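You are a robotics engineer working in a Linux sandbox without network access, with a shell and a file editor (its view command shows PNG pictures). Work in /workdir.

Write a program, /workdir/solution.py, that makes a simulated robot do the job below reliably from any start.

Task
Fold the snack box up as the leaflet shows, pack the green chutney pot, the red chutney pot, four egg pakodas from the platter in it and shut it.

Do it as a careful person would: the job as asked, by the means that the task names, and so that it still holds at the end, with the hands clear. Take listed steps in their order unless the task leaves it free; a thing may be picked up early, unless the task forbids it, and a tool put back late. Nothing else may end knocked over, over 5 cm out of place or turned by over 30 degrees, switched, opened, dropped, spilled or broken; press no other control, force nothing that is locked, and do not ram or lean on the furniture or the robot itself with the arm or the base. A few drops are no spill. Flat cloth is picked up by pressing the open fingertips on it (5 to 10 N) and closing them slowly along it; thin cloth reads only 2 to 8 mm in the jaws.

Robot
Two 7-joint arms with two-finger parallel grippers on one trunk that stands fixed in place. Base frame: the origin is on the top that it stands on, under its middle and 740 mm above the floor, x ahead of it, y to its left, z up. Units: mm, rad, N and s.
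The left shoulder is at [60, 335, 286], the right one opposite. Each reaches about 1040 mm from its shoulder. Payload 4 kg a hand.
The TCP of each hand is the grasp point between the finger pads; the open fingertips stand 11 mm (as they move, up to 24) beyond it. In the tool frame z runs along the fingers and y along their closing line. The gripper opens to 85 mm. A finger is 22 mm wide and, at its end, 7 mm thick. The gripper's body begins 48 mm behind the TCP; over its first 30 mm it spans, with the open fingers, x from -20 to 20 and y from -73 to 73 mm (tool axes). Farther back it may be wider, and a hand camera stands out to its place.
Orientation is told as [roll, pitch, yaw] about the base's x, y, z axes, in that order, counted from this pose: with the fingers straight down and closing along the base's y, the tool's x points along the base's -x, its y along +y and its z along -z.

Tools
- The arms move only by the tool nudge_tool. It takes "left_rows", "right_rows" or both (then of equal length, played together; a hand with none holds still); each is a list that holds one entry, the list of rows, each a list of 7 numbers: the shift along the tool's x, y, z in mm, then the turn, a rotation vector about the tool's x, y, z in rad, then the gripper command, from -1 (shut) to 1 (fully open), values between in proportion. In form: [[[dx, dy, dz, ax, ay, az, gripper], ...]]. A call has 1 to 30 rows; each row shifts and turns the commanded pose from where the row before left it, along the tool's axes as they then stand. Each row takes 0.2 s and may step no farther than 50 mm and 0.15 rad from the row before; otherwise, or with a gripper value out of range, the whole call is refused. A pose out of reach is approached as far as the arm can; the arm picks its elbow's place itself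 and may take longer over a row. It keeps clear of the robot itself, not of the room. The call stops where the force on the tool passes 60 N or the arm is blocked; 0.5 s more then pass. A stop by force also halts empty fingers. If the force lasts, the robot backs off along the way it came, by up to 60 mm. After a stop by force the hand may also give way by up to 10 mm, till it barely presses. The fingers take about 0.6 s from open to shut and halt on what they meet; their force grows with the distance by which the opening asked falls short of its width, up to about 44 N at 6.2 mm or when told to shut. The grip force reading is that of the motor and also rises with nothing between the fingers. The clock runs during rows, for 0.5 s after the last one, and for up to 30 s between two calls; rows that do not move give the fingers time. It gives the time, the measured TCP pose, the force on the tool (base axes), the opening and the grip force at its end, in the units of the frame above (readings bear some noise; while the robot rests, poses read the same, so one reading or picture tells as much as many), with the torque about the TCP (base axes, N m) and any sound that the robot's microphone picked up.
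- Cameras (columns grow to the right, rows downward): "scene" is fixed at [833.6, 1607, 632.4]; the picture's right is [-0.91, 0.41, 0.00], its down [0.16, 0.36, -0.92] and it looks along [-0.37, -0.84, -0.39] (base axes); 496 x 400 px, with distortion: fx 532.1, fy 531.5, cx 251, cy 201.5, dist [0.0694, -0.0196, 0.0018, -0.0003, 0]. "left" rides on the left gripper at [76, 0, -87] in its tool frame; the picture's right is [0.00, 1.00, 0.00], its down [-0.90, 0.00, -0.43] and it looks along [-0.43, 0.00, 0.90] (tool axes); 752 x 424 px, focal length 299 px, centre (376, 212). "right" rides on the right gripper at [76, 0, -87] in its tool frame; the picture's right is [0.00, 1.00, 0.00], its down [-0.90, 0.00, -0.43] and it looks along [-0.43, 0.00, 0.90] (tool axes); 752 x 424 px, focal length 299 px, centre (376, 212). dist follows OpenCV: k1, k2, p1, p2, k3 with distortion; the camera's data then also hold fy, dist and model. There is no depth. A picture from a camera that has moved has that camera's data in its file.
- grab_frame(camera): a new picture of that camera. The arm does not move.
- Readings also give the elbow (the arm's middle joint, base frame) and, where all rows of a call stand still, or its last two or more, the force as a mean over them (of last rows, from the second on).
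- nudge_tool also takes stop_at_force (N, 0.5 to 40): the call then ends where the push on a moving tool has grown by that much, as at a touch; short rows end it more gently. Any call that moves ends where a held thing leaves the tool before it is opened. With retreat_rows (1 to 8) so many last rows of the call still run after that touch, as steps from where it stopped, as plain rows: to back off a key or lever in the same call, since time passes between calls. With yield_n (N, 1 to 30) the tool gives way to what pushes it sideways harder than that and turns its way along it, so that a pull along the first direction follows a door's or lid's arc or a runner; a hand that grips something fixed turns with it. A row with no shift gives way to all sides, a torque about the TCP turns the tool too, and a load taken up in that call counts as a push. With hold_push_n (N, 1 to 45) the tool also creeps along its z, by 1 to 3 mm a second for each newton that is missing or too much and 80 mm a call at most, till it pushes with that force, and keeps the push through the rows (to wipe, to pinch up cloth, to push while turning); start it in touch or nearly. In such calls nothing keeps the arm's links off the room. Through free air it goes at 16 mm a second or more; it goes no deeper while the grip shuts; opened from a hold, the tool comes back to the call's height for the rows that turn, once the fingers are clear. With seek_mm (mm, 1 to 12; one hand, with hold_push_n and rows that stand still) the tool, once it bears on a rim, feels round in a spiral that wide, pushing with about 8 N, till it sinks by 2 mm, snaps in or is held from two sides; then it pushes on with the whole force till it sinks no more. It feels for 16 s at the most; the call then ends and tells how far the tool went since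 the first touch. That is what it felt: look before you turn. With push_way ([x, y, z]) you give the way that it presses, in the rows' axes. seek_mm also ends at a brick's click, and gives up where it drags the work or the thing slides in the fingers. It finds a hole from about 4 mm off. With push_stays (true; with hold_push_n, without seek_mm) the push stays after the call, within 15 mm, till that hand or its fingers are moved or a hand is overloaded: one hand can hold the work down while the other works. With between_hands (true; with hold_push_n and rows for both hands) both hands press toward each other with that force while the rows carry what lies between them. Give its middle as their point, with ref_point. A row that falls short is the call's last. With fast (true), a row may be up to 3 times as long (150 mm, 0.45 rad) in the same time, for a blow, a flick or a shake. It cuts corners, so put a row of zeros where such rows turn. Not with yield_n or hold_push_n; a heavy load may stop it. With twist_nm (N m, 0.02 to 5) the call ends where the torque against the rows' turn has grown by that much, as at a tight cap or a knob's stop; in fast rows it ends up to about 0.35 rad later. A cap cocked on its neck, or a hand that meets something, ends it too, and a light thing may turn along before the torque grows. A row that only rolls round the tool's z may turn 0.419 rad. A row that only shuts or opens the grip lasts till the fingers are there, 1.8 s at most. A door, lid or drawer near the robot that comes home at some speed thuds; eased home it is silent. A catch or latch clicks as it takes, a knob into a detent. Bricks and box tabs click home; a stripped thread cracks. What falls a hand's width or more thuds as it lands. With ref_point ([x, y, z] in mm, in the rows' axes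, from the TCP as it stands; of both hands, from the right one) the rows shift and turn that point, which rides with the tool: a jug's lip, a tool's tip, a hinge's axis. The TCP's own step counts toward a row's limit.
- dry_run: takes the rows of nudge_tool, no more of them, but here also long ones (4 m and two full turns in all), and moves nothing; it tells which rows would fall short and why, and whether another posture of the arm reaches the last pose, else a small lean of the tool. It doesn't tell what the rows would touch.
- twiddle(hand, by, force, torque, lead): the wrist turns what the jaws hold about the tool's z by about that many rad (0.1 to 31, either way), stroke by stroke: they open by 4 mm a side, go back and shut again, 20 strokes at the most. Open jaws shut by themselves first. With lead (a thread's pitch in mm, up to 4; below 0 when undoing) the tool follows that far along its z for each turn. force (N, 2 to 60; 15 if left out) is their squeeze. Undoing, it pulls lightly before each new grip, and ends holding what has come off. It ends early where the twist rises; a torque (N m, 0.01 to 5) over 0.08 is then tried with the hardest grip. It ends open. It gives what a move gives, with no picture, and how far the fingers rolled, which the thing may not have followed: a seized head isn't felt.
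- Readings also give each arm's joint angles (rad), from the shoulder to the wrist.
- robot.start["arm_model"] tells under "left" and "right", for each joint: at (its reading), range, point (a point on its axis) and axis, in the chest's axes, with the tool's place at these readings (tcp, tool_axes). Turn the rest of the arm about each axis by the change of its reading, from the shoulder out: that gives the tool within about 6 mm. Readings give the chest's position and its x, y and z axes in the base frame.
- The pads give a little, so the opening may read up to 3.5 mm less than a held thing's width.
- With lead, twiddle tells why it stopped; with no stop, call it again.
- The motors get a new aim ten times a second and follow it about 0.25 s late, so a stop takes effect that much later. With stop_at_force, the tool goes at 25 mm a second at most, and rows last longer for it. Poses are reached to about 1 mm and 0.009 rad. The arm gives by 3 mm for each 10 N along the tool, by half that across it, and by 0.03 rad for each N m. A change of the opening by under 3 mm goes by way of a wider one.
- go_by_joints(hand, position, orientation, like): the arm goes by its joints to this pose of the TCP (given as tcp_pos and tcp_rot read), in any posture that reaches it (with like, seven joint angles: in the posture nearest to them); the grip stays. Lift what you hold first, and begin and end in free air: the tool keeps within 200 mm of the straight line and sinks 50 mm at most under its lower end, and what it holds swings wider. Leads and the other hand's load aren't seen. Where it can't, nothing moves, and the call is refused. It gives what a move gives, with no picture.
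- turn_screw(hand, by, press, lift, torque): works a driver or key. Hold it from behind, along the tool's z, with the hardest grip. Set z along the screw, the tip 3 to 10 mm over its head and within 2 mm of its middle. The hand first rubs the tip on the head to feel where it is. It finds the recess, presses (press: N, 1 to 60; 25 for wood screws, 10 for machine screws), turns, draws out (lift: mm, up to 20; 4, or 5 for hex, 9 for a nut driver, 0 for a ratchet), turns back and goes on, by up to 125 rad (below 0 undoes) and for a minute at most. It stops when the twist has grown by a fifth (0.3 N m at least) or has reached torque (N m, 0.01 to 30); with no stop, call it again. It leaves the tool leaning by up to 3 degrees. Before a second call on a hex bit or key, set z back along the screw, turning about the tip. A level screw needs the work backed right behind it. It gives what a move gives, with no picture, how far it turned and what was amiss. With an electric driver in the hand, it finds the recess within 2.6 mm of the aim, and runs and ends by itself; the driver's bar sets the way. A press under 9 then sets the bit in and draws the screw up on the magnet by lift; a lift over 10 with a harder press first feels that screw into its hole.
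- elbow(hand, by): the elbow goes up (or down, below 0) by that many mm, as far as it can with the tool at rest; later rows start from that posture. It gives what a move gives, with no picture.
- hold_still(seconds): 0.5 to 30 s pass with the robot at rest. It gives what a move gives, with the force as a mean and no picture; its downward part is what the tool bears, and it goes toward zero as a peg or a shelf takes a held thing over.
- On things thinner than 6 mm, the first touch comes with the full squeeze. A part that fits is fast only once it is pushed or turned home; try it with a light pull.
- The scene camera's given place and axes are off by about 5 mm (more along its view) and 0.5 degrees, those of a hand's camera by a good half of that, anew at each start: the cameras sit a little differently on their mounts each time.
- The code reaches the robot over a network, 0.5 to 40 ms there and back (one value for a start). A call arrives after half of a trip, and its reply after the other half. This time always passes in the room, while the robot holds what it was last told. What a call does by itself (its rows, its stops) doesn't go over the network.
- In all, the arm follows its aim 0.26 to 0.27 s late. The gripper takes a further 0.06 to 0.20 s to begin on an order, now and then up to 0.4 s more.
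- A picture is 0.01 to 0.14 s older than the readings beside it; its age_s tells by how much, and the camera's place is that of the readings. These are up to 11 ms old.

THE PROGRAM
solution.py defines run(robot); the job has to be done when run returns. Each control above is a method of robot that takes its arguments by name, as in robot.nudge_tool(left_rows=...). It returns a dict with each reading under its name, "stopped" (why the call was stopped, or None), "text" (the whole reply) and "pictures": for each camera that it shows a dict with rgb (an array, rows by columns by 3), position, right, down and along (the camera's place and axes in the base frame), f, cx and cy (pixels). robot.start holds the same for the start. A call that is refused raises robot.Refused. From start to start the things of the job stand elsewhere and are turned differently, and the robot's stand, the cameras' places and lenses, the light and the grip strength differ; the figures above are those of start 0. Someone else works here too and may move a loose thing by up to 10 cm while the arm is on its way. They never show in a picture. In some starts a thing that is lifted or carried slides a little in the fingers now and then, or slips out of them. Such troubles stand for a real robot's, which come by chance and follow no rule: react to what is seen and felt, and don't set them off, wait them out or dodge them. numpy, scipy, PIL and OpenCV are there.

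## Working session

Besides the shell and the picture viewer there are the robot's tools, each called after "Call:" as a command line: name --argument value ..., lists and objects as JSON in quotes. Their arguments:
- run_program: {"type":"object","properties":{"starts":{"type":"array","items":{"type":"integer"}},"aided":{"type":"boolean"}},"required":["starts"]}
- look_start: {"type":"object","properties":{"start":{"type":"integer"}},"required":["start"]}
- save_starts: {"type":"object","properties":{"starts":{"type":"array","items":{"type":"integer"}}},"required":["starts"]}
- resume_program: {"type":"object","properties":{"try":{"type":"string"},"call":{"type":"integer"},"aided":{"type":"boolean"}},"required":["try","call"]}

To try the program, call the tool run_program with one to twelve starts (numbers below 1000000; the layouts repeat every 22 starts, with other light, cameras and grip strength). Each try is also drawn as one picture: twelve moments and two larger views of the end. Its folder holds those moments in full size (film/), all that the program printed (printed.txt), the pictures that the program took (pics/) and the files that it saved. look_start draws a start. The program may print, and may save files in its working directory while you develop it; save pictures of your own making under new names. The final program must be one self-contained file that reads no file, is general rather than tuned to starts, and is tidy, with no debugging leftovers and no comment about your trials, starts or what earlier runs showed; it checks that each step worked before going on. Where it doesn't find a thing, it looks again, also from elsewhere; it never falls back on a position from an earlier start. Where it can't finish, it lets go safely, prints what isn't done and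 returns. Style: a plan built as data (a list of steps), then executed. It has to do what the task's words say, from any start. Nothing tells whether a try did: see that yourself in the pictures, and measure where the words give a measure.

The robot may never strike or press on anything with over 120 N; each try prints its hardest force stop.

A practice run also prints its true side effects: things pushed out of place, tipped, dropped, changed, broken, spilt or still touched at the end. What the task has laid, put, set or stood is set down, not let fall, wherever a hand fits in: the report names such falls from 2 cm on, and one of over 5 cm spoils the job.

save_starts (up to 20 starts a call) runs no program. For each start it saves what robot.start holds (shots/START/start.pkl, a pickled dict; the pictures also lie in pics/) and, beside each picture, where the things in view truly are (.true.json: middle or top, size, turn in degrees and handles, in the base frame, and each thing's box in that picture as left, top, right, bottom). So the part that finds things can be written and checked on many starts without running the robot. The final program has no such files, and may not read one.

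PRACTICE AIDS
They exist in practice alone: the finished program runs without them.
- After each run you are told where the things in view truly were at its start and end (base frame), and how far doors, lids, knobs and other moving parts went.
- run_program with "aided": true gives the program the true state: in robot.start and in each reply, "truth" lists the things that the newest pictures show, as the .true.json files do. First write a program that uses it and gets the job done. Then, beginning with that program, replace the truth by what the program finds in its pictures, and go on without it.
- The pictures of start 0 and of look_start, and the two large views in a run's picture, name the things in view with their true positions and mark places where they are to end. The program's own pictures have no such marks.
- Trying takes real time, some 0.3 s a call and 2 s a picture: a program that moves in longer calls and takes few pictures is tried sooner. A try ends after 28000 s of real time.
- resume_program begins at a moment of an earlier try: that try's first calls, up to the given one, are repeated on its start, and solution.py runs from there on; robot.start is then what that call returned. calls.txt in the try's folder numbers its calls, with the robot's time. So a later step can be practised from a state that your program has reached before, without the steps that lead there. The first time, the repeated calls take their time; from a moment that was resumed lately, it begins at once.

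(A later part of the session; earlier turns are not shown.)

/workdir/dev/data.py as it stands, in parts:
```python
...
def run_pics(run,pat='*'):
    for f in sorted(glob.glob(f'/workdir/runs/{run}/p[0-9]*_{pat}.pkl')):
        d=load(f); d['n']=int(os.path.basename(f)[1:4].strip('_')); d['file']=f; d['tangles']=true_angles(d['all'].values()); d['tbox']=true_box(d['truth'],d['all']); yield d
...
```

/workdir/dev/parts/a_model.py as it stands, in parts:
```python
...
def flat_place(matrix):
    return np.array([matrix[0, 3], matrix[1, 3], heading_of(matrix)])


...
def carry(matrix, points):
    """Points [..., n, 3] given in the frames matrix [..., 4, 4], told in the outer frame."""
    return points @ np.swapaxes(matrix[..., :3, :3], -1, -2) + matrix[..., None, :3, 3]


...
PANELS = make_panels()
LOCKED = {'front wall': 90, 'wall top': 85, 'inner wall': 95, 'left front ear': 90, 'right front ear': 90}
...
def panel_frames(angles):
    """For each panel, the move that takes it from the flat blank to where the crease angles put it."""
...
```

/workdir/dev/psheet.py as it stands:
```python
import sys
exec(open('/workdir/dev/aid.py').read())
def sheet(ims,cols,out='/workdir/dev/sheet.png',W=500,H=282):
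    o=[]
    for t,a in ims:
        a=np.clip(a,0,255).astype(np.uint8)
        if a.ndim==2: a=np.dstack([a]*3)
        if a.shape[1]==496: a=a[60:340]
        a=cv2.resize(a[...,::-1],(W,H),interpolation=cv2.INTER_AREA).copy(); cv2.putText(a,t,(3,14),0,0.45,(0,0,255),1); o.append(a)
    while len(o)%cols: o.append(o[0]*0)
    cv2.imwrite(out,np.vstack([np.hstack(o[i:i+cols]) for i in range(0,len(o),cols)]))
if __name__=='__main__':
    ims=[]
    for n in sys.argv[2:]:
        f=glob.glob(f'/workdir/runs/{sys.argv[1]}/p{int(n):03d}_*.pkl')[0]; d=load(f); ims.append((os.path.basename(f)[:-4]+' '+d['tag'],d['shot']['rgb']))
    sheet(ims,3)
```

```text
truly, at the start (base frame, mm): snack box middle [247.0, 432.0, 2.0], turned 161.0 degrees; green chutney pot middle [433.0, 700.0, 26.0], turned 19.0 degrees; snack box inside top [247.0, 430.0, 3.0], turned 161.0 degrees; red chutney pot middle [506.0, 726.0, 26.0], turned 19.0 degrees; egg pakoda middle [534.0, 647.0, 25.0], turned 49.0 degrees; egg pakoda middle [461.0, 621.0, 25.0], turned -21.0 degrees; egg pakoda middle [560.0, 576.0, 25.0], turned -91.0 degrees; egg pakoda middle [486.0, 550.0, 25.0], turned -161.0 degrees; snack box left front ear middle [393.0, 506.0, 2.0], turned to -0.0 degrees (shut 90.0, open 0.0); snack box inner wall middle [306.0, 600.0, 2.0], turned to 0.0 degrees (shut 90.0, open 0.0); snack box wall top middle [296.0, 572.0, 2.0], turned to -0.0 degrees (shut 90.0, open 0.0); snack box front wall middle [286.0, 544.0, 2.0], turned to -0.0 degrees (shut 90.0, open 0.0); platter middle [496.0, 640.0, 6.0], turned 19.0 degrees; snack box leaflet middle [353.0, 54.0, 133.0], turned -139.0 degrees; snack box left side middle [354.0, 395.0, 2.0], turned to 0.0 degrees (shut 90.0, open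 0.0); snack box right front ear middle [179.0, 580.0, 2.0], turned to -0.0 degrees (shut 90.0, open 0.0)
truly, at the end (base frame, mm): snack box middle [320.0, 445.0, 2.0], turned 8.0 degrees; snack box wall top middle [332.0, 358.0, 55.0], turned to 79.5 degrees (shut 90.0, open 0.0); snack box lid middle [319.0, 453.0, 52.0], turned to 93.9 degrees (shut 90.0, open 0.0); snack box left lid wing middle [238.0, 438.0, 31.0], turned to 89.5 degrees (shut 90.0, open 0.0); snack box left side middle [234.0, 433.0, 28.0], turned to 90.2 degrees (shut 90.0, open 0.0); snack box inner wall middle [331.0, 362.0, 30.0], turned to 99.6 degrees (shut 90.0, open 0.0); snack box lid flap middle [331.0, 366.0, 28.0], turned to 85.9 degrees (shut 90.0, open 0.0); snack box front wall middle [332.0, 355.0, 28.0], turned to 89.6 degrees (shut 90.0, open 0.0); snack box back wall middle [307.0, 537.0, 28.0], turned to 87.7 degrees (shut 90.0, open 0.0); snack box right lid wing middle [400.0, 461.0, 31.0], turned to 89.9 degrees (shut 90.0, open 0.0); snack box right side middle [405.0, 457.0, 28.0], turned to 91.4 degrees (shut 90.0, open 0.0); platter middle [496.0, 640.0, 6.0], turned 19.0 degrees; snack box leaflet middle [353.0, 53.0, 133.0], turned -139.0 degrees
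truly, parts that move: snack box left front ear turns from 90 (shut) to 0 (open) degrees: -0 at the start, -74.2 to 147.7 on the way, 89.6 at the end; snack box inner wall turns from 90 (shut) to 0 (open) degrees: 0 at the start, 0 to 154.2 on the way, 99.6 at the end; snack box wall top turns from 90 (shut) to 0 (open) degrees: -0 at the start, -2.2 to 83.8 on the way, 79.5 at the end; snack box front wall turns from 90 (shut) to 0 (open) degrees: -0 at the start, -0 to 95 on the way, 89.6 at the end; snack box left side turns from 90 (shut) to 0 (open) degrees: 0 at the start, 0 to 159.6 on the way, 90.2 at the end; snack box right front ear turns from 90 (shut) to 0 (open) degrees: -0 at the start, -75.3 to 144.4 on the way, 89.6 at the end; snack box left lid wing turns from 90 (shut) to 0 (open) degrees: 0 at the start, 0 to 161.2 on the way, 89.5 at the end; snack box lid turns from 90 (shut) to 0 (open) degrees: 0 at the start, -0.2 to 93.9 on the way, 93.9 at the end
crease the left wing: the left wing stands at 83 degrees
shut the lid with its flaps inside: the flap has not gone in
shut the lid with its flaps inside: the flap has not gone in
shut the lid with its flaps inside: the box is not to be seen
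The box is folded, packed and shut.
@32 cal 3:  | @45 move 248,351,7:  | @69 rw: rw93 rfe-39 rbe-39 | @90 lw: lw94 lfe-42 lbe-40 | @115 rfe: rw88 rfe82 | @142 lfe: lfe81 | @160 iw: lw89 iw83 | @180 fw: rw82 lw82 fw54 | @204 fw: rw88 rfe90 lw89 lfe90 iw95 fw90 wt85 | @216 move 432,367,-21:  | @243 rbe: rbe82 | @267 lbe: lbe83 | @278 move 509,343,-15:  | @303 recover: lwg83 | @326 rwg: rwg93 | @343 lf: lf52 | @368 lwg: lwg93 | @383 bw: bw34 | @401 p:  | @419 p:  | @439 p:  | @458 p:  | @477 p:  | @496 p:  | @513 move 315,448,-74:  | @551 recover: l46/51 bw55 | @582 recover: lf45/34 | @648 recover: rbe97 lbe93/87 | @659 move 319,439,-82: rwg87 lf50/46 | @694 l: lf90/86 l94 bw88 [t1181, 2786s]

start 27: the program ran to its end; ended at 1237 s after 759 calls; force stops 1, the hardest at 60 N; side effects: none; picture: runs/076_start27/film.png
truly, at the start (base frame, mm): snack box middle [207.0, 420.0, 2.0], turned 121.0 degrees; green chutney pot middle [549.0, 566.0, 26.0], turned 59.0 degrees; snack box inside top [206.0, 419.0, 3.0], turned 121.0 degrees; red chutney pot middle [589.0, 633.0, 26.0], turned 59.0 degrees; egg pakoda middle [621.0, 523.0, 25.0], turned 19.0 degrees; egg pakoda middle [726.0, 550.0, 25.0], turned -51.0 degrees; egg pakoda middle [686.0, 483.0, 25.0], turned -121.0 degrees; egg pakoda middle [661.0, 589.0, 25.0], turned 89.0 degrees; snack box inner wall middle [359.0, 512.0, 2.0], turned to -0.0 degrees (shut 90.0, open 0.0); platter middle [636.0, 559.0, 6.0], turned 59.0 degrees; snack box wall top middle [333.0, 497.0, 2.0], turned to -0.0 degrees (shut 90.0, open 0.0); snack box front wall middle [308.0, 482.0, 2.0], turned to -0.0 degrees (shut 90.0, open 0.0); snack box left front ear middle [366.0, 385.0, 2.0], turned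 to -0.0 degrees (shut 90.0, open 0.0); snack box right front ear middle [248.0, 578.0, 2.0], turned to -0.0 degrees (shut 90.0, open 0.0); snack box leaflet middle [401.0, 117.0, 133.0], turned -136.0 degrees; snack box left side middle [266.0, 323.0, 2.0], turned to -0.0 degrees (shut 90.0, open 0.0)
truly, at the end (base frame, mm): snack box middle [379.0, 499.0, 2.0], turned -16.0 degrees; green chutney pot middle [347.0, 538.0, 17.0], turned 99.0 degrees; snack box inside top [380.0, 500.0, 3.0], turned -16.0 degrees; red chutney pot middle [427.0, 514.0, 17.0], turned 71.0 degrees; egg pakoda middle [340.0, 492.0, 16.0], turned 59.0 degrees; egg pakoda middle [409.0, 474.0, 16.0], turned 113.0 degrees; egg pakoda middle [330.0, 448.0, 16.0], turned -165.0 degrees; egg pakoda middle [396.0, 427.0, 16.0], turned -6.0 degrees; snack box lid flap middle [362.0, 441.0, 169.0], turned to -4.6 degrees (shut 90.0, open 0.0); snack box leaflet middle [401.0, 117.0, 133.0], turned -136.0 degrees; snack box lid middle [387.0, 525.0, 104.0], turned to 61.7 degrees (shut 90.0, open 0.0); snack box wall top middle [354.0, 414.0, 55.0], turned to 74.7 degrees (shut 90.0, open 0.0); snack box front wall middle [353.0, 411.0, 28.0], turned to 89.7 degrees (shut 90.0, open 0.0); snack box inner wall middle [355.0, 417.0, 30.0], turned to 104.3 degrees (shut 90.0, open 0.0); snack box left lid wing middle [303.0, 534.0, 89.0], turned to 88.0 degrees (shut 90.0, open 0.0); snack box left side middle [296.0, 523.0, 28.0], turned to 89.4 degrees (shut 90.0, open 0.0)
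truly, parts that move: snack box inner wall turns from 90 (shut) to 0 (open) degrees: -0 at the start, -0 to 153.5 on the way, 104.3 at the end; snack box wall top turns from 90 (shut) to 0 (open) degrees: -0 at the start, -0.1 to 89.9 on the way, 74.7 at the end; snack box front wall turns from 90 (shut) to 0 (open) degrees: -0 at the start, -0 to 95.3 on the way, 89.7 at the end; snack box left front ear turns from 90 (shut) to 0 (open) degrees: -0 at the start, -70.6 to 149.9 on the way, 89.6 at the end; snack box right front ear turns from 90 (shut) to 0 (open) degrees: -0 at the start, -72.4 to 148.6 on the way, 89.6 at the end; snack box left side turns from 90 (shut) to 0 (open) degrees: -0 at the start, -0 to 158.5 on the way, 89.4 at the end; snack box left back ear turns from 90 (shut) to 0 (open) degrees: 0 at the start, -70.6 to 139.2 on the way, 89.1 at the end; snack box right side turns from 90 (shut) to 0 (open) degrees: 0 at the start, 0 to 159.1 on the way, 89.6 at the end
get set: the arm stopped: a pose is out of reach
#266 t470 hold0 | L -67,-66,31 F-2,-1,1 w3 g37 de236 | R 27,-1,9 F1,1,2 w50 g0 de20 stopped (left hand): the force on the tool passed its limit at 60 N (the readings are from after the stop) (ha
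#282 t495 nudg6 | R -205,2,11 F1,-0,2 w50 g0 de22 stopped in row 6 (right hand): the arm was blocked
#283 t497 nudg6 | R -204,2,11 F1,-0,3 w50 g0 de35 stopped in row 6 (right hand): the arm was blocked
#284 t500 nudg6 | R -204,2,11 F2,-0,4 w50 g0 de59 stopped in row 6 (right hand): the arm was blocked
#306 t539 nudg6 | R -205,23,10 F1,-0,2 w50 g1 de6 stopped in row 6 (right hand): the arm was blocked (hand on something outside)
#307 t542 nudg6 | R -205,23,11 F1,-1,2 w50 g0 de2 stopped in row 6 (right hand): the arm was blocked (hand on something outside)
#308 t544 nudg6 | R -205,23,11 F1,0,2 w50 g0 de13 stopped in row 6 (right hand): the arm was blocked
crease the right wing: the right wing stands at 3 degrees
shut the lid with its flaps inside: the flap has not gone in
shut the lid with its flaps inside: the flap has not gone in
shut the lid with its flaps inside: the lid stands at 64 degrees
shut the lid with its flaps inside: the lid stands at 57 degrees
shut the lid with its flaps inside: the lid stands at 61 degrees
shut the lid with its flaps inside: the lid stands at 63 degrees
Stopped, since too many attempts have failed. Not done: shut the lid with its flaps inside
@35 cal 5:  | @52 rw: rfe-40 rbe-37/0 rw93 | @75 lw: lfe-39 lbe-38 lw94 | @83 recover:  | @93 move 316,419,19:  | @116 rfe: rfe84 rw86 | @139 lfe: lfe81 lw89 | @159 iw: iw82 | @182 fw: lw83 fw54 | @209 fw: rfe90 lfe90 lw89 iw95/90 fw90 wt85 | @225 move 278,329,-103:  | @248 rbe: rbe83 | @276 lbe: lbe79 | @299 lf: lf57/0 | @320 lwg: lwg89/1 | @345 recover:  | @368 rwg: rwg87/3 | @386 bw: bw33/-0 | @398 move 356,458,-93:  | @418 p:  | @436 p:  e3 | @455 p:  | @474 p:  | @492 p:  e7 | @511 p:  | @542 recover: lf51 bw52/34 l49 | @574 recover:  | @613 recover: lf5 | @632 move 343,397,-98: lbe85 l55 | @684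 recover: lf-2 bw85 e3 | @727 recover: l62 [t1237, 3167s]

start 30: the program crashed; ended at 995 s after 633 calls; force stops 0; side effects: none; picture: runs/076_start30/film.png
truly, at the start (base frame, mm): snack box middle [266.0, 394.0, 2.0], turned 112.0 degrees; green chutney pot middle [663.0, 569.0, 26.0], turned -129.0 degrees; snack box inside top [264.0, 394.0, 3.0], turned 112.0 degrees; red chutney pot middle [614.0, 508.0, 26.0], turned -129.0 degrees; egg pakoda middle [490.0, 610.0, 25.0], turned 121.0 degrees; egg pakoda middle [598.0, 622.0, 25.0], turned -169.0 degrees; egg pakoda middle [540.0, 670.0, 25.0], turned 51.0 degrees; egg pakoda middle [549.0, 562.0, 25.0], turned -99.0 degrees; snack box right front ear middle [334.0, 542.0, 2.0], turned to -0.0 degrees (shut 90.0, open 0.0); snack box inner wall middle [431.0, 459.0, 2.0], turned to -0.0 degrees (shut 90.0, open 0.0); snack box wall top middle [403.0, 449.0, 2.0], turned to -0.0 degrees (shut 90.0, open 0.0); snack box front wall middle [376.0, 438.0, 2.0], turned to -0.0 degrees (shut 90.0, open 0.0); platter middle [578.0, 588.0, 6.0], turned -129.0 degrees; snack box right side middle [224.0, 499.0, 2.0], turned to 0.0 degrees (shut 90.0, open 0.0); snack box leaflet middle [442.0, 99.0, 133.0], turned -145.0 degrees; snack box left front ear middle [416.0, 332.0, 2.0], turned to -0.0 degrees (shut 90.0, open 0.0)
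truly, at the end (base frame, mm): snack box middle [342.0, 553.0, 2.0], turned -1.0 degrees; snack box lid flap middle [342.0, 497.0, 173.0], turned to -4.0 degrees (shut 90.0, open 0.0); snack box lid middle [343.0, 582.0, 106.0], turned to 60.5 degrees (shut 90.0, open 0.0); snack box right lid wing middle [425.0, 566.0, 92.0], turned to 87.9 degrees (shut 90.0, open 0.0); snack box left lid wing middle [260.0, 568.0, 92.0], turned to 88.5 degrees (shut 90.0, open 0.0); snack box right side middle [429.0, 552.0, 28.0], turned to 89.2 degrees (shut 90.0, open 0.0); snack box back wall middle [343.0, 648.0, 28.0], turned to 82.5 degrees (shut 90.0, open 0.0); snack box inner wall middle [342.0, 468.0, 30.0], turned to 99.3 degrees (shut 90.0, open 0.0); snack box leaflet middle [442.0, 99.0, 133.0], turned -145.0 degrees; platter middle [580.0, 589.0, 6.0], turned -130.0 degrees
truly, parts that move: snack box right front ear turns from 90 (shut) to 0 (open) degrees: -0 at the start, -68.1 to 142.1 on the way, 89.9 at the end; snack box inner wall turns from 90 (shut) to 0 (open) degrees: -0 at the start, -0 to 153.9 on the way, 99.3 at the end; snack box wall top turns from 90 (shut) to 0 (open) degrees: -0 at the start, -0 to 84.2 on the way, 79.8 at the end; snack box front wall turns from 90 (shut) to 0 (open) degrees: -0 at the start, -0 to 94.8 on the way, 89.6 at the end; snack box right side turns from 90 (shut) to 0 (open) degrees: 0 at the start, 0 to 157.7 on the way, 89.2 at the end; snack box left front ear turns from 90 (shut) to 0 (open) degrees: -0 at the start, -76.5 to 148.4 on the way, 89.6 at the end; snack box left back ear turns from 90 (shut) to 0 (open) degrees: 0 at the start, -76.5 to 141.6 on the way, 89.1 at the end; snack box left side turns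 from 90 (shut) to 0 (open) degrees: -0 at the start, -0 to 160.4 on the way, 89.3 at the end
#347 t602 nudg6 | R 2,1,9 F0,0,1 w50 g0 de38 stopped in row 6 (right hand): the arm was blocked
shut the lid with its flaps inside: the flap has not gone in
shut the lid with its flaps inside: the flap has not gone in
shut the lid with its flaps inside: the lid stands at 57 degrees
shut the lid with its flaps inside: the lid stands at 54 degrees
@31 cal 5:  | @45 move 266,334,9:  | @65 lw: lfe-43 lbe-42/0 lw95 | @90 rw: rw93 rfe-37 rbe-36/0 | @115 rfe: rfe82 | @138 lfe: lfe82 lw88 rw87 | @157 iw: iw82 | @180 fw: rw82 fw55 | @210 fw: lfe90 rw88 rfe90 iw95 fw90 wt85 | @223 move 468,369,24:  | @246 rbe: rbe81 | @265 lbe: lbe82 | @282 rwg: rwg88/0 | @302 lf: lf52 | @325 lwg: lwg89/0 e3 | @341 move 356,464,-80:  | @358 bw: bw33/-0 | @377 p:  e6 | @398 p:  | @419 p:  e5 | @443 p:  | @467 p:  e7 | @491 p:  | @528 recover: l51 bw53/33 | @559 recover: lf44 | @596 recover: lf-2 l58 bw84 | @633 recover:  e3 [t995, 2481s]
Traceback (most recent call last):
  File "solution.py", line 3, in run
    dev_run(robot)
    ~~~~~~~^^^^^^^
  File "<string>", line 85, in dev_run
  File "/tmp/built_1000.py", line 2415, in run
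    job.work()
    ~~~~~~~~^^
  File "/tmp/built_1000.py", line 2402, in work
    step = self.next_step()
  File "/tmp/built_1000.py", line 2368, in next_step
    self.move_box()
    ~~~~~~~~~~~~~^^
  File "<string>", line 80, in move_box
  File "/tmp/built_1000.py", line 2134, in move_box
    slides = Slides(self.room, self.box, self.angles, 18 if self.packed else 26, slack)
  File "/tmp/built_1000.py", line 1096, in __init__
    starts, ends, costs = (np.concatenate(part) for part in zip(*edges))
    ^^^^^^^^^^^^^^^^^^^
ValueError: not enough values to unpack (expected 3, got 0)
```

```bash
cd /workdir; sed -n '/^def lid_point/,/^def packing_choices/p' dev/parts/b_strokes.py; grep -n "^LEAVING\|^TUCKING\|^LIFT_OFF" -A1 dev/parts/b_strokes.py | head -12
```

```text
def lid_point(wall, lid, along, v=0.0):
    """A point on the lid's outer face at a distance from its hinge, and the way into the face."""
    frame = panel_frames({'back wall': wall, 'lid': lid})['lid']
    return carry(frame, np.array([[-145 - along, v, 0]]))[0], frame[:3, 2]


def shutting_choices(moments, leading, bent):
    """The shut fingers come under the lid's edge from behind and lead it up. They bear on it near its hinge while
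    the wings go in, which keeps the back wall upright, and press it home. The more the lid's own crease is bent
    already, the nearer they bear."""
    #        back wall, lid, distance from the lid's hinge
    stages = [(72 - bent, 8 + bent, 148), (80 - bent, 10 + bent, 135 - 1.5 * bent),
              (86 - bent / 2, 14 + bent, 112 - 1.8 * bent), (89, 19 + 0.8 * bent, 92 - 1.4 * bent),
              *((89, lid, 60 + lid - 1.6 * bent) for lid in np.linspace(24 + 0.7 * bent, 56, 9))] if leading else []
    stages += [(89, lid, min(60 + lid - (1.6 * bent if lid < 60 else 0), 118)) for lid, _, _ in moments]
    paths, costs = [], []
    for v, tilt, lean, side in product((0, -25, 25), (15, 25), (0, -12, 12, -24, 24), (1, -1)):
        axes = turn(-V, tilt) @ tool_axes(-cos(lean) * UP - sin(lean) * V, side * U)
        down, ahead = turn(-V, tilt) @ -UP, turn(-V, tilt) @ U
        tips = [lid_point(slope - bent, bent + slope / 9, 173.6, v)[0] - FINGER_HALF_WIDTH * ahead
                + (28 - slope / 10 - tip_reach(axes, down)) * down for slope in np.linspace(16 + bent / 2, 82 - tilt, 10)]
        tips = [tips[0] + [-36, 0, 90], tips[0] + [-18, 0, 0]] + tips if leading else []
        for stage in stages:
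            point, inward = lid_point(*stage, v)
            tips.append(point - tip_reach(axes, inward) * inward)
        tips += [tips[-1] + rise * UP for rise in LIFT_OFF]
        paths.append([tip_pose(tip, axes) for tip in tips])
        costs.append(0.15 * abs(lean) + 0.03 * abs(v) + 0.1 * tilt)
    return Choices(np.array(paths), np.zeros(len(paths[0])), np.array(costs))


def tucking_choices(moments, count):
    """The shut fingers hold the box by the front wall's top, then push the edge of the lid's flap in over it."""
    paths, costs = [], []
    for v, lean in product((0, -30, 30), (0, -12, 12, -24, 24)):
        holding, tucking = (turn(V, tilt) @ tool_axes(-cos(lean) * UP - sin(lean) * V, U) for tilt in (26, 12))
        corner = [tip_reach(tucking, U), v, tip_reach(tucking, UP) - 4.6]
        path = [tip_pose(np.add([u, 0, z], corner), tucking if lid > 60 else holding)
                for lid, u, z in moments + moments[-1:] * len(LIFT_OFF)]
        paths.append([tip_pose([94, v, 55 + 7 * abs(sin(lean))], holding)] * (count - len(path)) + path)
        costs.append(0.2 * abs(lean) + 0.03 * abs(v))
    return Choices(np.array(paths), np.zeros(count), np.array(costs))


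def packing_choices(slots):
192:LEAVING = [(56, 100, 74), (56, 140, 70)]
193:TUCKING = [(76, 140, 64), (76, 118, 64), (68, 75, 64), (75, 75, 64), (82, 76, 63), (82, 92, 64), (82, 112, 68),
194-           (85, 130, 76), (90, 135, 80), (93, 135, 80)]
195:LIFT_OFF = (8, 20, 50)
196-
```

```bash
cd /workdir; dev/lg 076_start12 512 546 90 | grep -v elbo | sed 's/ de[0-9]*//g; s/ g[0-9]*//g; s/ t[0-9]*//'; echo; dev/lg 076_start30 494 524 90 | grep -v elbo | sed 's/ de[0-9]*//g; s/ g[0-9]*//g; s/ t[0-9]*//'
```

```text
#512 n4 | L -117,149,130 F-0,-1,0 w0 | R 139,58,204 F1,0,0 w0 
#514 n4 | L -234,156,137 F-1,-0,1 w0 | R 121,64,193 F1,-0,-0 w0 
#516 n5 | L -349,24,131 F-1,-0,-0 w0 | R 96,3,79 F-1,0,0 w0 
#522 n3 | R 93,-1,55 F2,0,6 w0 
#523 n6 | R 93,-1,55 F0,-1,20 w0 
#524 n27 | L -2,25,125 F0,0,1 w0 | R 93,-1,55 F2,-1,23 w0 
#525 n1 | R 99,-3,60 F-0,0,-0 w0 
#526 n10 | L 22,25,88 F-1,0,1 w0 | R 129,1,63 F0,1,-0 w0 
#527 n1 | L 22,25,88 F-1,-0,0 w0 | R 125,0,62 F-0,1,0 w0 
#528 n1 | L 22,25,88 F-0,1,1 w0 | R 121,0,62 F1,0,2 w0 
#529 n1 | L 21,25,89 F-2,-1,2 w0 | R 118,0,61 F3,-0,0 w0 
#530 n1 | L 20,25,90 F-4,-1,4 w0 | R 115,0,60 F4,-1,-0 w0 
#531 n1 | L 19,26,91 F-3,-2,6 w0 | R 112,1,59 F4,-0,-0 w0 
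#532 n1 | L 18,26,92 F-5,-1,5 w0 | R 108,1,57 F4,-1,0 w0 
#533 n1 | L 18,26,94 F-4,-0,4 w0 | R 105,1,58 F4,-0,0 w0 
#534 n1 | L 19,26,94 F-3,-0,4 w0 | R 100,0,60 F3,-0,-0 w0 
#535 n1 | L 19,26,94 F-4,0,3 w0 | R 97,1,60 F3,-1,-1 w0 
#536 n1 | L 19,26,94 F-3,-1,5 w0 | R 94,1,59 F3,-1,0 w0 
#537 n1 | L 18,26,95 F-2,-0,5 w0 | R 90,1,59 F2,-1,0 w0 
#538 n1 | L 18,26,96 F-3,-0,4 w0 | R 86,1,60 F2,-0,1 w0 
#539 n11 | L 25,26,62 F1,1,1 w0 | R 145,1,80 F-0,-1,0 w0 
#540 n1 | L 25,26,57 F1,-0,2 w0 
#541 hold0 | L 25,26,56 F-0,-1,-0 w0 | R 145,1,80 F-0,-1,-0 w0 
#542 n3 | L 26,26,107 F-1,-0,-0 w0 
#543 n5 | L 8,38,147 F-0,-1,0 w0 | R 190,98,162 F1,0,-1 w0 
#545 n4 | L -13,50,186 F-0,-1,-0 w0 | R 248,180,238 F0,-0,0 w0 

#494 n4 | L -265,73,169 F-0,-0,-0 w0 | R 199,-26,131 F0,-0,-1 w0 
#496 n5 | L -348,4,128 F-0,0,-1 w0 | R 93,-30,76 F-0,0,-0 w0 
#502 n3 | R 94,-29,55 F1,-1,2 w0 
#503 n6 | R 96,-29,54 F2,-2,19 w0 
#504 n27 | L 1,-4,129 F-0,-0,0 w0 | R 96,-28,53 F3,-3,21 w0 
#505 n1 | R 101,-28,56 F1,0,-1 w0 
#506 n10 | L 21,-1,88 F-0,-0,1 w0 | R 129,-31,62 F-1,-0,-0 w0 
#507 n1 | L 21,-1,88 F-1,-0,-0 w0 | R 125,-32,63 F-0,-0,1 w0 
#508 n1 | L 21,-1,88 F-0,-0,0 w0 | R 121,-32,63 F-0,-1,0 w0 
#509 n1 | L 20,-1,88 F-1,-1,2 w0 | R 120,-32,63 F2,0,-1 w0 
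#510 n1 | L 19,-0,89 F-3,-1,4 w0 | R 116,-32,61 F4,1,0 w0 
#511 n1 | L 19,-0,90 F-4,-1,4 w0 | R 113,-32,60 F5,1,-0 w0 
#512 n1 | L 19,0,89 F-3,-0,4 w0 | R 109,-31,62 F3,0,0 w0 
#513 n1 | L 19,0,90 F-3,1,3 w0 | R 105,-31,61 F3,-2,-0 w0 
#514 n1 | L 21,-1,88 F0,-0,0 w0 | R 99,-31,63 F1,-0,0 w0 
#515 n1 | L 21,-1,88 F0,-0,-1 w0 | R 96,-31,64 F-0,-0,1 w0 
#516 n1 | L 21,-1,88 F-0,0,0 w0 | R 92,-31,64 F0,-1,-0 w0 
#517 n1 | L 21,-1,88 F1,-0,1 w0 | R 88,-32,64 F1,-0,-0 w0 
#518 n1 | L 21,-1,88 F0,1,1 w0 | R 85,-31,64 F1,-0,1 w0 
#519 n11 | L 25,-0,64 F1,2,8 w0 | R 145,-31,80 F1,-1,-0 w0 
#520 n2 | L 13,-1,105 F1,0,-0 w0 
#521 n1 | L 13,-1,119 F-1,-0,1 w0 
#522 n1 | R 145,-31,95 F0,1,-0 w0 
#523 n5 | L -84,40,226 F-0,0,0 w0 
```

```bash
cd /workdir; cat > dev/tucks.py <<'E'
import re,sys,glob,os
for run in sys.argv[1:]:
  for f in sorted(glob.glob(f'/workdir/runs/{run}*/log.txt')):
    L=[l for l in open(f).read().split('\n') if l[:1]=='#' and ' elbo' not in l]; i=0
    while i<len(L)-13:
        if all(re.match(r'#\d+ t\d+ nudg1 \| L.* w0 .*\| R.* w0 ',l) for l in L[i:i+12]):
            rows=[[list(map(int,m)) for m in re.findall(r'[LR] (-?\d+),(-?\d+),(-?\d+) F(-?\d+),(-?\d+),(-?\d+)',l)] for l in L[i:i+13]]
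            k=int(rows[0][1][0]>rows[0][0][0]); T=[r[k] for r in rows[:12]]; P=[r[1-k] for r in rows if len(r)==2]
            print(f.split('/')[3],L[i].split()[0],'LR'[k],'v',T[0][1],P[0][1],'Fu',''.join(str(max(t[3],0))[-1] for t in T),'z',' '.join(str(t[2]) for t in T[1::2]),'| push z',' '.join(str(p[2]) for p in P[1:12:2]),'end',P[-1][2],'F',P[-1][5]); i+=12
        else: i+=1
E
python dev/tucks.py 073 074 076
```

```text
073_start11 #486 L v 31 -25 Fu 002343432322 z 61 62 61 62 62 63 | push z 91 94 95 95 95 92 end 65 F 0
074_start17 #529 R v -30 0 Fu 001243302211 z 61 60 61 61 62 62 | push z 89 89 90 89 89 89 end 64 F 7
074_start17 #562 R v -29 26 Fu 024444444443 z 62 62 60 61 61 60 | push z 87 87 89 90 92 93 end 64 F 9
074_start17 #610 R v -30 24 Fu 024443433242 z 61 60 59 61 61 62 | push z 88 89 92 92 95 96 end 64 F 2
074_start18 #526 R v 1 0 Fu 102352324422 z 62 60 61 60 59 64 | push z 88 89 91 92 94 92 end 63 F 1
074_start26 #561 L v -27 0 Fu 001034432213 z 60 60 59 60 60 61 | push z 95 95 96 98 99 99 end 64 F 1
076_start10 #591 R v 0 0 Fu 001233311010 z 62 61 61 61 62 62 | push z 90 90 90 90 90 90 end 65 F 8
076_start10 #625 R v -31 0 Fu 002365322232 z 60 59 58 61 60 62 | push z 90 91 94 95 95 94 end 61 F 2
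076_start12 #527 R v 0 25 Fu 013444433322 z 62 60 57 60 59 60 | push z 88 90 92 94 94 96 end 62 F 1
076_start15 #540 R v -29 0 Fu 001124232102 z 63 63 60 62 64 64 | push z 90 91 92 93 91 91 end 65 F 8
076_start15 #575 R v 0 -26 Fu 013344321111 z 64 61 59 62 63 63 | push z 87 89 90 91 89 89 end 64 F 8
076_start15 #606 R v -28 0 Fu 013344423210 z 64 62 60 62 64 64 | push z 89 90 92 93 92 92 end 66 F 6
076_start15 #673 R v -1 25 Fu 125655653333 z 60 58 56 57 59 60 | push z 85 87 90 93 94 94 end 62 F 2
076_start19 #526 R v -1 -1 Fu 000232223221 z 63 63 63 61 63 64 | push z 92 93 93 94 94 92 end 64 F 9
076_start19 #561 R v -2 -25 Fu 002566221010 z 61 59 57 60 60 61 | push z 86 87 90 91 90 90 end 63 F 9
076_start19 #591 R v -30 -25 Fu 014556311111 z 60 58 59 64 63 62 | push z 84 86 89 88 88 88 end 64 F 6
076_start21 #541 R v -30 1 Fu 002354201111 z 64 62 61 62 63 62 | push z 87 88 89 89 89 89 end 64 F 7
076_start21 #575 R v -30 0 Fu 013454321001 z 63 61 59 61 64 63 | push z 88 89 90 91 89 89 end 64 F 7
076_start21 #608 R v 0 1 Fu 123563211121 z 63 61 62 65 64 63 | push z 87 88 91 88 88 88 end 64 F 7
076_start25 #527 R v -31 -1 Fu 101233331111 z 62 59 60 61 62 62 | push z 90 92 92 92 90 91 end 64 F 9
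076_start25 #562 R v -29 -1 Fu 023657732231 z 60 58 57 59 59 60 | push z 87 88 90 93 93 92 end 64 F 7
076_start25 #595 R v -2 -1 Fu 010010100012 z 61 61 61 61 62 62 | push z 86 86 86 85 85 85 end 63 F 0
076_start25 #675 R v 1 -25 Fu 002341201212 z 59 58 59 60 60 59 | push z 89 91 91 90 90 90 end 63 F 0
076_start27 #522 R v -1 1 Fu 100232230114 z 62 59 60 62 62 63 | push z 90 90 91 89 90 91 end 65 F 8
076_start27 #555 R v -28 -1 Fu 001345330001 z 61 60 59 60 61 61 | push z 89 90 92 91 90 90 end 65 F 7
076_start27 #587 R v -31 -25 Fu 010255622201 z 59 60 58 62 61 61 | push z 89 90 91 92 92 92 end 65 F 6
076_start27 #645 R v -29 1 Fu 121212112222 z 62 63 62 62 62 62 | push z 81 81 81 81 81 81 end 63 F 0
076_start27 #696 R v -30 1 Fu 111112222122 z 60 61 60 62 61 61 | push z 79 79 79 79 79 79 end 64 F 4
076_start27 #736 R v 1 -26 Fu 021100111032 z 64 64 63 62 64 63 | push z 77 77 77 77 77 77 end 62 F 4
076_start30 #507 R v -32 -1 Fu 002453310011 z 63 61 62 63 64 64 | push z 88 89 89 88 88 88 end 64 F 8
076_start30 #541 R v -1 1 Fu 103446541100 z 63 63 60 62 64 64 | push z 86 86 89 91 90 90 end 64 F 8
076_start30 #571 R v -29 0 Fu 024445443110 z 61 60 58 59 62 61 | push z 85 87 89 90 90 90 end 64 F 7
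076_start30 #606 R v -32 1 Fu 222201222222 z 66 65 66 65 66 66 | push z 78 78 78 78 78 78 end 62 F 2
076_start6 #521 R v -1 25 Fu 001322011114 z 63 62 62 63 63 64 | push z 89 90 90 89 89 89 end 64 F 10
076_start6 #553 R v 1 -2 Fu 010356210001 z 64 63 61 63 64 64 | push z 89 89 90 90 90 90 end 64 F 9
076_start6 #584 R v 1 0 Fu 024553211111 z 65 62 65 65 66 66 | push z 88 89 92 90 90 90 end 64 F 8
076_start6 #644 R v 0 0 Fu 213212122221 z 62 63 62 62 62 62 | push z 80 80 80 80 80 80 end 65 F 5
```

```bash
cd /workdir; sed -n '/^def make_panels/,/^PANELS/p' dev/parts/a_model.py; grep -n "^GIVE\|^FINGER\|^CARD" dev/parts/a_model.py; cat > /tmp/g1.py <<'E'
exec(open('/workdir/dev/data.py').read())
for lid in (60,66,70,74,78,82,90):
    o=[]
    for fl in (45,55,70,80,90,100):
        Fm=panel_frames({'back wall':89,'lid':lid,'lid flap':fl})['lid flap']; P=PANELS['lid flap']; e=P.outline[P.outline[:,0].argmin()]
        p=carry(Fm,e[None])[0]; o.append(f'{p[0]:.0f},{p[2]:.0f}')
    print(lid,carry(Fm,P.hinge[None])[0].round(),*o)
print(carry(panel_frames(LOCKED)['wall top'],PANELS['wall top'].outline).round(1)[:,[0,2]].tolist())
for run in ('076_start30','076_start19','076_start12'):
    L=[d for d in run_pics(run,'scene')]; ds=[d for d in L if d['n']>485][:4]
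    print(run,[(d['n'],d['tag'][:7],None if d['tbox'] is None else flat_place(np.linalg.inv(ds[0]['tbox'])@d['tbox']).round().tolist()) for d in ds])
E
python /tmp/g1.py; head -30 dev/lid.py | cut -c1-160; grep -l "lid flap" runs/0[3-6]*/printed.txt | tr '\n' ' ' | cut -c1-600
```

```text
def make_panels():
    def panel(parent, hinge, out, outline):
        outline = np.array([[u, v, CARD / 2] for u, v in outline])
        hinge = np.array([*hinge, CARD / 2])
        return Panel(parent, hinge, out, ((outline - hinge) @ out).max(), outline)

    def strip(parent, start, end, half_start, half_end):
        corners = [(start, -half_start), (end, -half_end), (end, half_end), (start, half_start)]
        return panel(parent, (start, 0), np.sign(end - start) * U, corners)

    panels = {'floor': strip('', -91.4, 91.4, 86.5, 86.5),
              'front wall': strip('floor', 91.4, 144.5, 86.5, 86.5),
              'wall top': strip('front wall', 144.5, 151.3, 83.3, 83.3),
              'inner wall': strip('wall top', 151.3, 201, 83.3, 80.5),
              'back wall': strip('floor', -91.4, -145, 86.5, 86.5),
              'lid': strip('back wall', -145, -317, 81.5, 81.5),
              'lid flap': strip('lid', -317, -362, 77, 65.5)}
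    wall = [(-88, 86.5), (88, 86.5), (88, 139.3), (-88, 139.3)]
    ear = [(88, 89), (147.8, 89), (147.8, 127.3), (128, 137.4), (88, 137.4)]
    wing = [(-149, 81.5), (-154, 95), (-165.5, 107.5), (-180.5, 117.5), (-200, 126.8), (-293, 126.8), (-310.3, 81.5)]
    for side, sv in (('left', -1), ('right', 1)):
        panels[f'{side} wall'] = panel('floor', (0, 86.5 * sv), sv * V, [(u, v * sv) for u, v in wall])
        panels[f'{side} wing'] = panel('lid', (-246, 81.5 * sv), sv * V, [(u, v * sv) for u, v in wing])
        for end, su in (('front', 1), ('back', -1)):
            corners = [(u * su, v * sv) for u, v in ear]
            panels[f'{side} {end} ear'] = panel(f'{side} wall', (88 * su, 113 * sv), su * U, corners)
    return panels


PANELS = make_panels()
99:CARD = 3.2
198:FINGER_HALF_WIDTH, FINGER_THICKNESS = 11.0, 7.0
199:GIVE_ALONG, GIVE_ACROSS = 0.3, 0.62     # mm that the fingertip gives for each newton
60 [ 55.   0. 144.] 99,133 96,125 90,115 85,110 78,105 71,102
66 [ 64.   0. 128.] 106,112 103,105 95,96 89,91 83,87 75,84
70 [ 68.   0. 117.] 109,99 106,92 98,83 91,78 84,75 77,73
74 [ 72.   0. 105.] 112,84 108,78 99,70 93,65 85,62 78,61
78 [75.  0. 94.] 113,70 109,64 100,56 93,52 85,50 78,49
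82 [78.  0. 82.] 114,56 109,50 99,43 92,40 85,38 77,37
90 [80.  0. 58.] 112,27 106,22 96,16 88,14 80,13 73,14
[[91.4, 54.7], [84.6, 55.3], [84.6, 55.3], [91.4, 54.7]]
076_start30 [(501, 'glance', [0.0, 0.0, 0.0]), (528, 'recover', [-19.0, 3.0, -2.0]), (534, 'glance', [-19.0, 3.0, -2.0]), (559, 'recover', [-40.0, 4.0, -3.0])]
076_start19 [(488, 'pack gl', [0.0, -0.0, 0.0]), (507, 'pack gl', [2.0, -7.0, -1.0]), (520, 'glance', [2.0, -6.0, -1.0]), (547, 'recover', [-14.0, -5.0, -1.0])]
076_start12 [(504, 'pack gl', [0.0, 0.0, 0.0]), (521, 'glance', [1.0, 4.0, 1.0]), (548, 'inspect', [0.0, 5.0, 1.0])]
def lid_point(wall, lid, along, depth=0.0):
    """Distance from the back wall's crease and height of a point on the lid's outer face."""
    frame = panel_frames({'back wall': wall, 'lid': lid})['lid']
    u, _, z = carry(frame, np.array([[-145 - along, 0, depth]]))[0]
    return -91.4 - u, z

def raising_corners():
    corners = [(234, 62), (234, 30), (234, 10), (234, -1), (229, -2), (222, -3.5)]
    for angle, radius in zip(np.arange(0, 49, 3), np.linspace(219, 213, 17)):
        corners.append((radius * cos(angle), radius * sin(angle) - 2))
    for wall, drop in ((28, 4), (38, 9), (48, 14), (58, 18)):
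        d, z = lid_point(wall, 34, 173.6)
        corners.append((d - 2, z - drop))
    corners += [lid_point(wall, lid, 152) for wall, lid in ((68, 34), (78, 34), (88, 34), (91, 34))]
    corners += [lid_point(wall, lid, 152) for wall, lid in ((80, 28), (68, 24))]
    return corners + [(95, 195), (120, 195), (120, 250)]

def raise_stroke(angles):
    states = [{**angles, 'back wall': wall, 'lid': lid} for wall, lid in ((0, 0), (90, 0), (90, 36))]
    work = flap_choices('back wall', raising_corners(), (-20, 0, 20))
    return Stroke(work, holding_choices().clear_of(states), 35, V, peak=-5, dwell=10)

def rim_choices():
    """The shut fingertips press on the outer part of the front wall's top, out of the lid's way."""
    paths, costs = [], []
    for v, lean, tilt, side in product((0, -30, 30, -55, 55), (0, -15, 15, -28, 28), (10, 20), (1, -1)):
        axes = turn(V, tilt) @ tool_axes(-cos(lean) * UP - sin(lean) * V, side * U)
        paths.append([tip_pose([95, v, 55 + 7 * abs(sin(lean))], axes)])
        costs.append(0.15 * abs(lean) + 0.03 * abs(v))
    return Choices(np.array(paths), np.zeros(1), np.array(costs))
runs/040_start8/printed.txt runs/041_start8/printed.txt runs/046_start8/printed.txt 
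```

```bash
cd /workdir; ls; ls dev dev/parts; wc -l dev/parts/*; cat solution.py; ls runs 2>/dev/null | tail -20
```

```text
dev
pics
runs
shots
solution.py
start0
dev:
__pycache__
aid.py
angles.py
base.py
blank.png
box.png
crops.py
data.py
elb.py
fake.py
kin.py
leaf0.png
leaf1.png
leaf2.png
leaf3.png
leaf4.png
leaf5.png
lg
lib.py
lid.py
lifts.py
log.sh
old
ov.py
pack.py
parts
plot.png
psheet.py
s1.py
s2.py
s3.py
scenes0.png
scenes1.png
sheet.png
sheet.py
sheet2.png
showlog.py
swivel.py
t1.py
t2.py
t3.py
top.py
top0.png
top1.png
tucks.py
v.png

dev/parts:
a_model.py
b_strokes.py
c_motion.py
d_slide.py
e_sight.py
f_steps.py
g_job.py
   361 dev/parts/a_model.py
   380 dev/parts/b_strokes.py
   304 dev/parts/c_motion.py
   122 dev/parts/d_slide.py
   576 dev/parts/e_sight.py
   147 dev/parts/f_steps.py
   530 dev/parts/g_job.py
  2420 total
exec(open('/workdir/dev/aid.py').read())
def run(robot):
    dev_run(robot)
074_start15
074_start16
074_start17
074_start18
074_start26
074_start6
074_start9
075_start10
076_start1
076_start10
076_start12
076_start15
076_start16
076_start19
076_start20
076_start21
076_start25
076_start27
076_start30
076_start6
```

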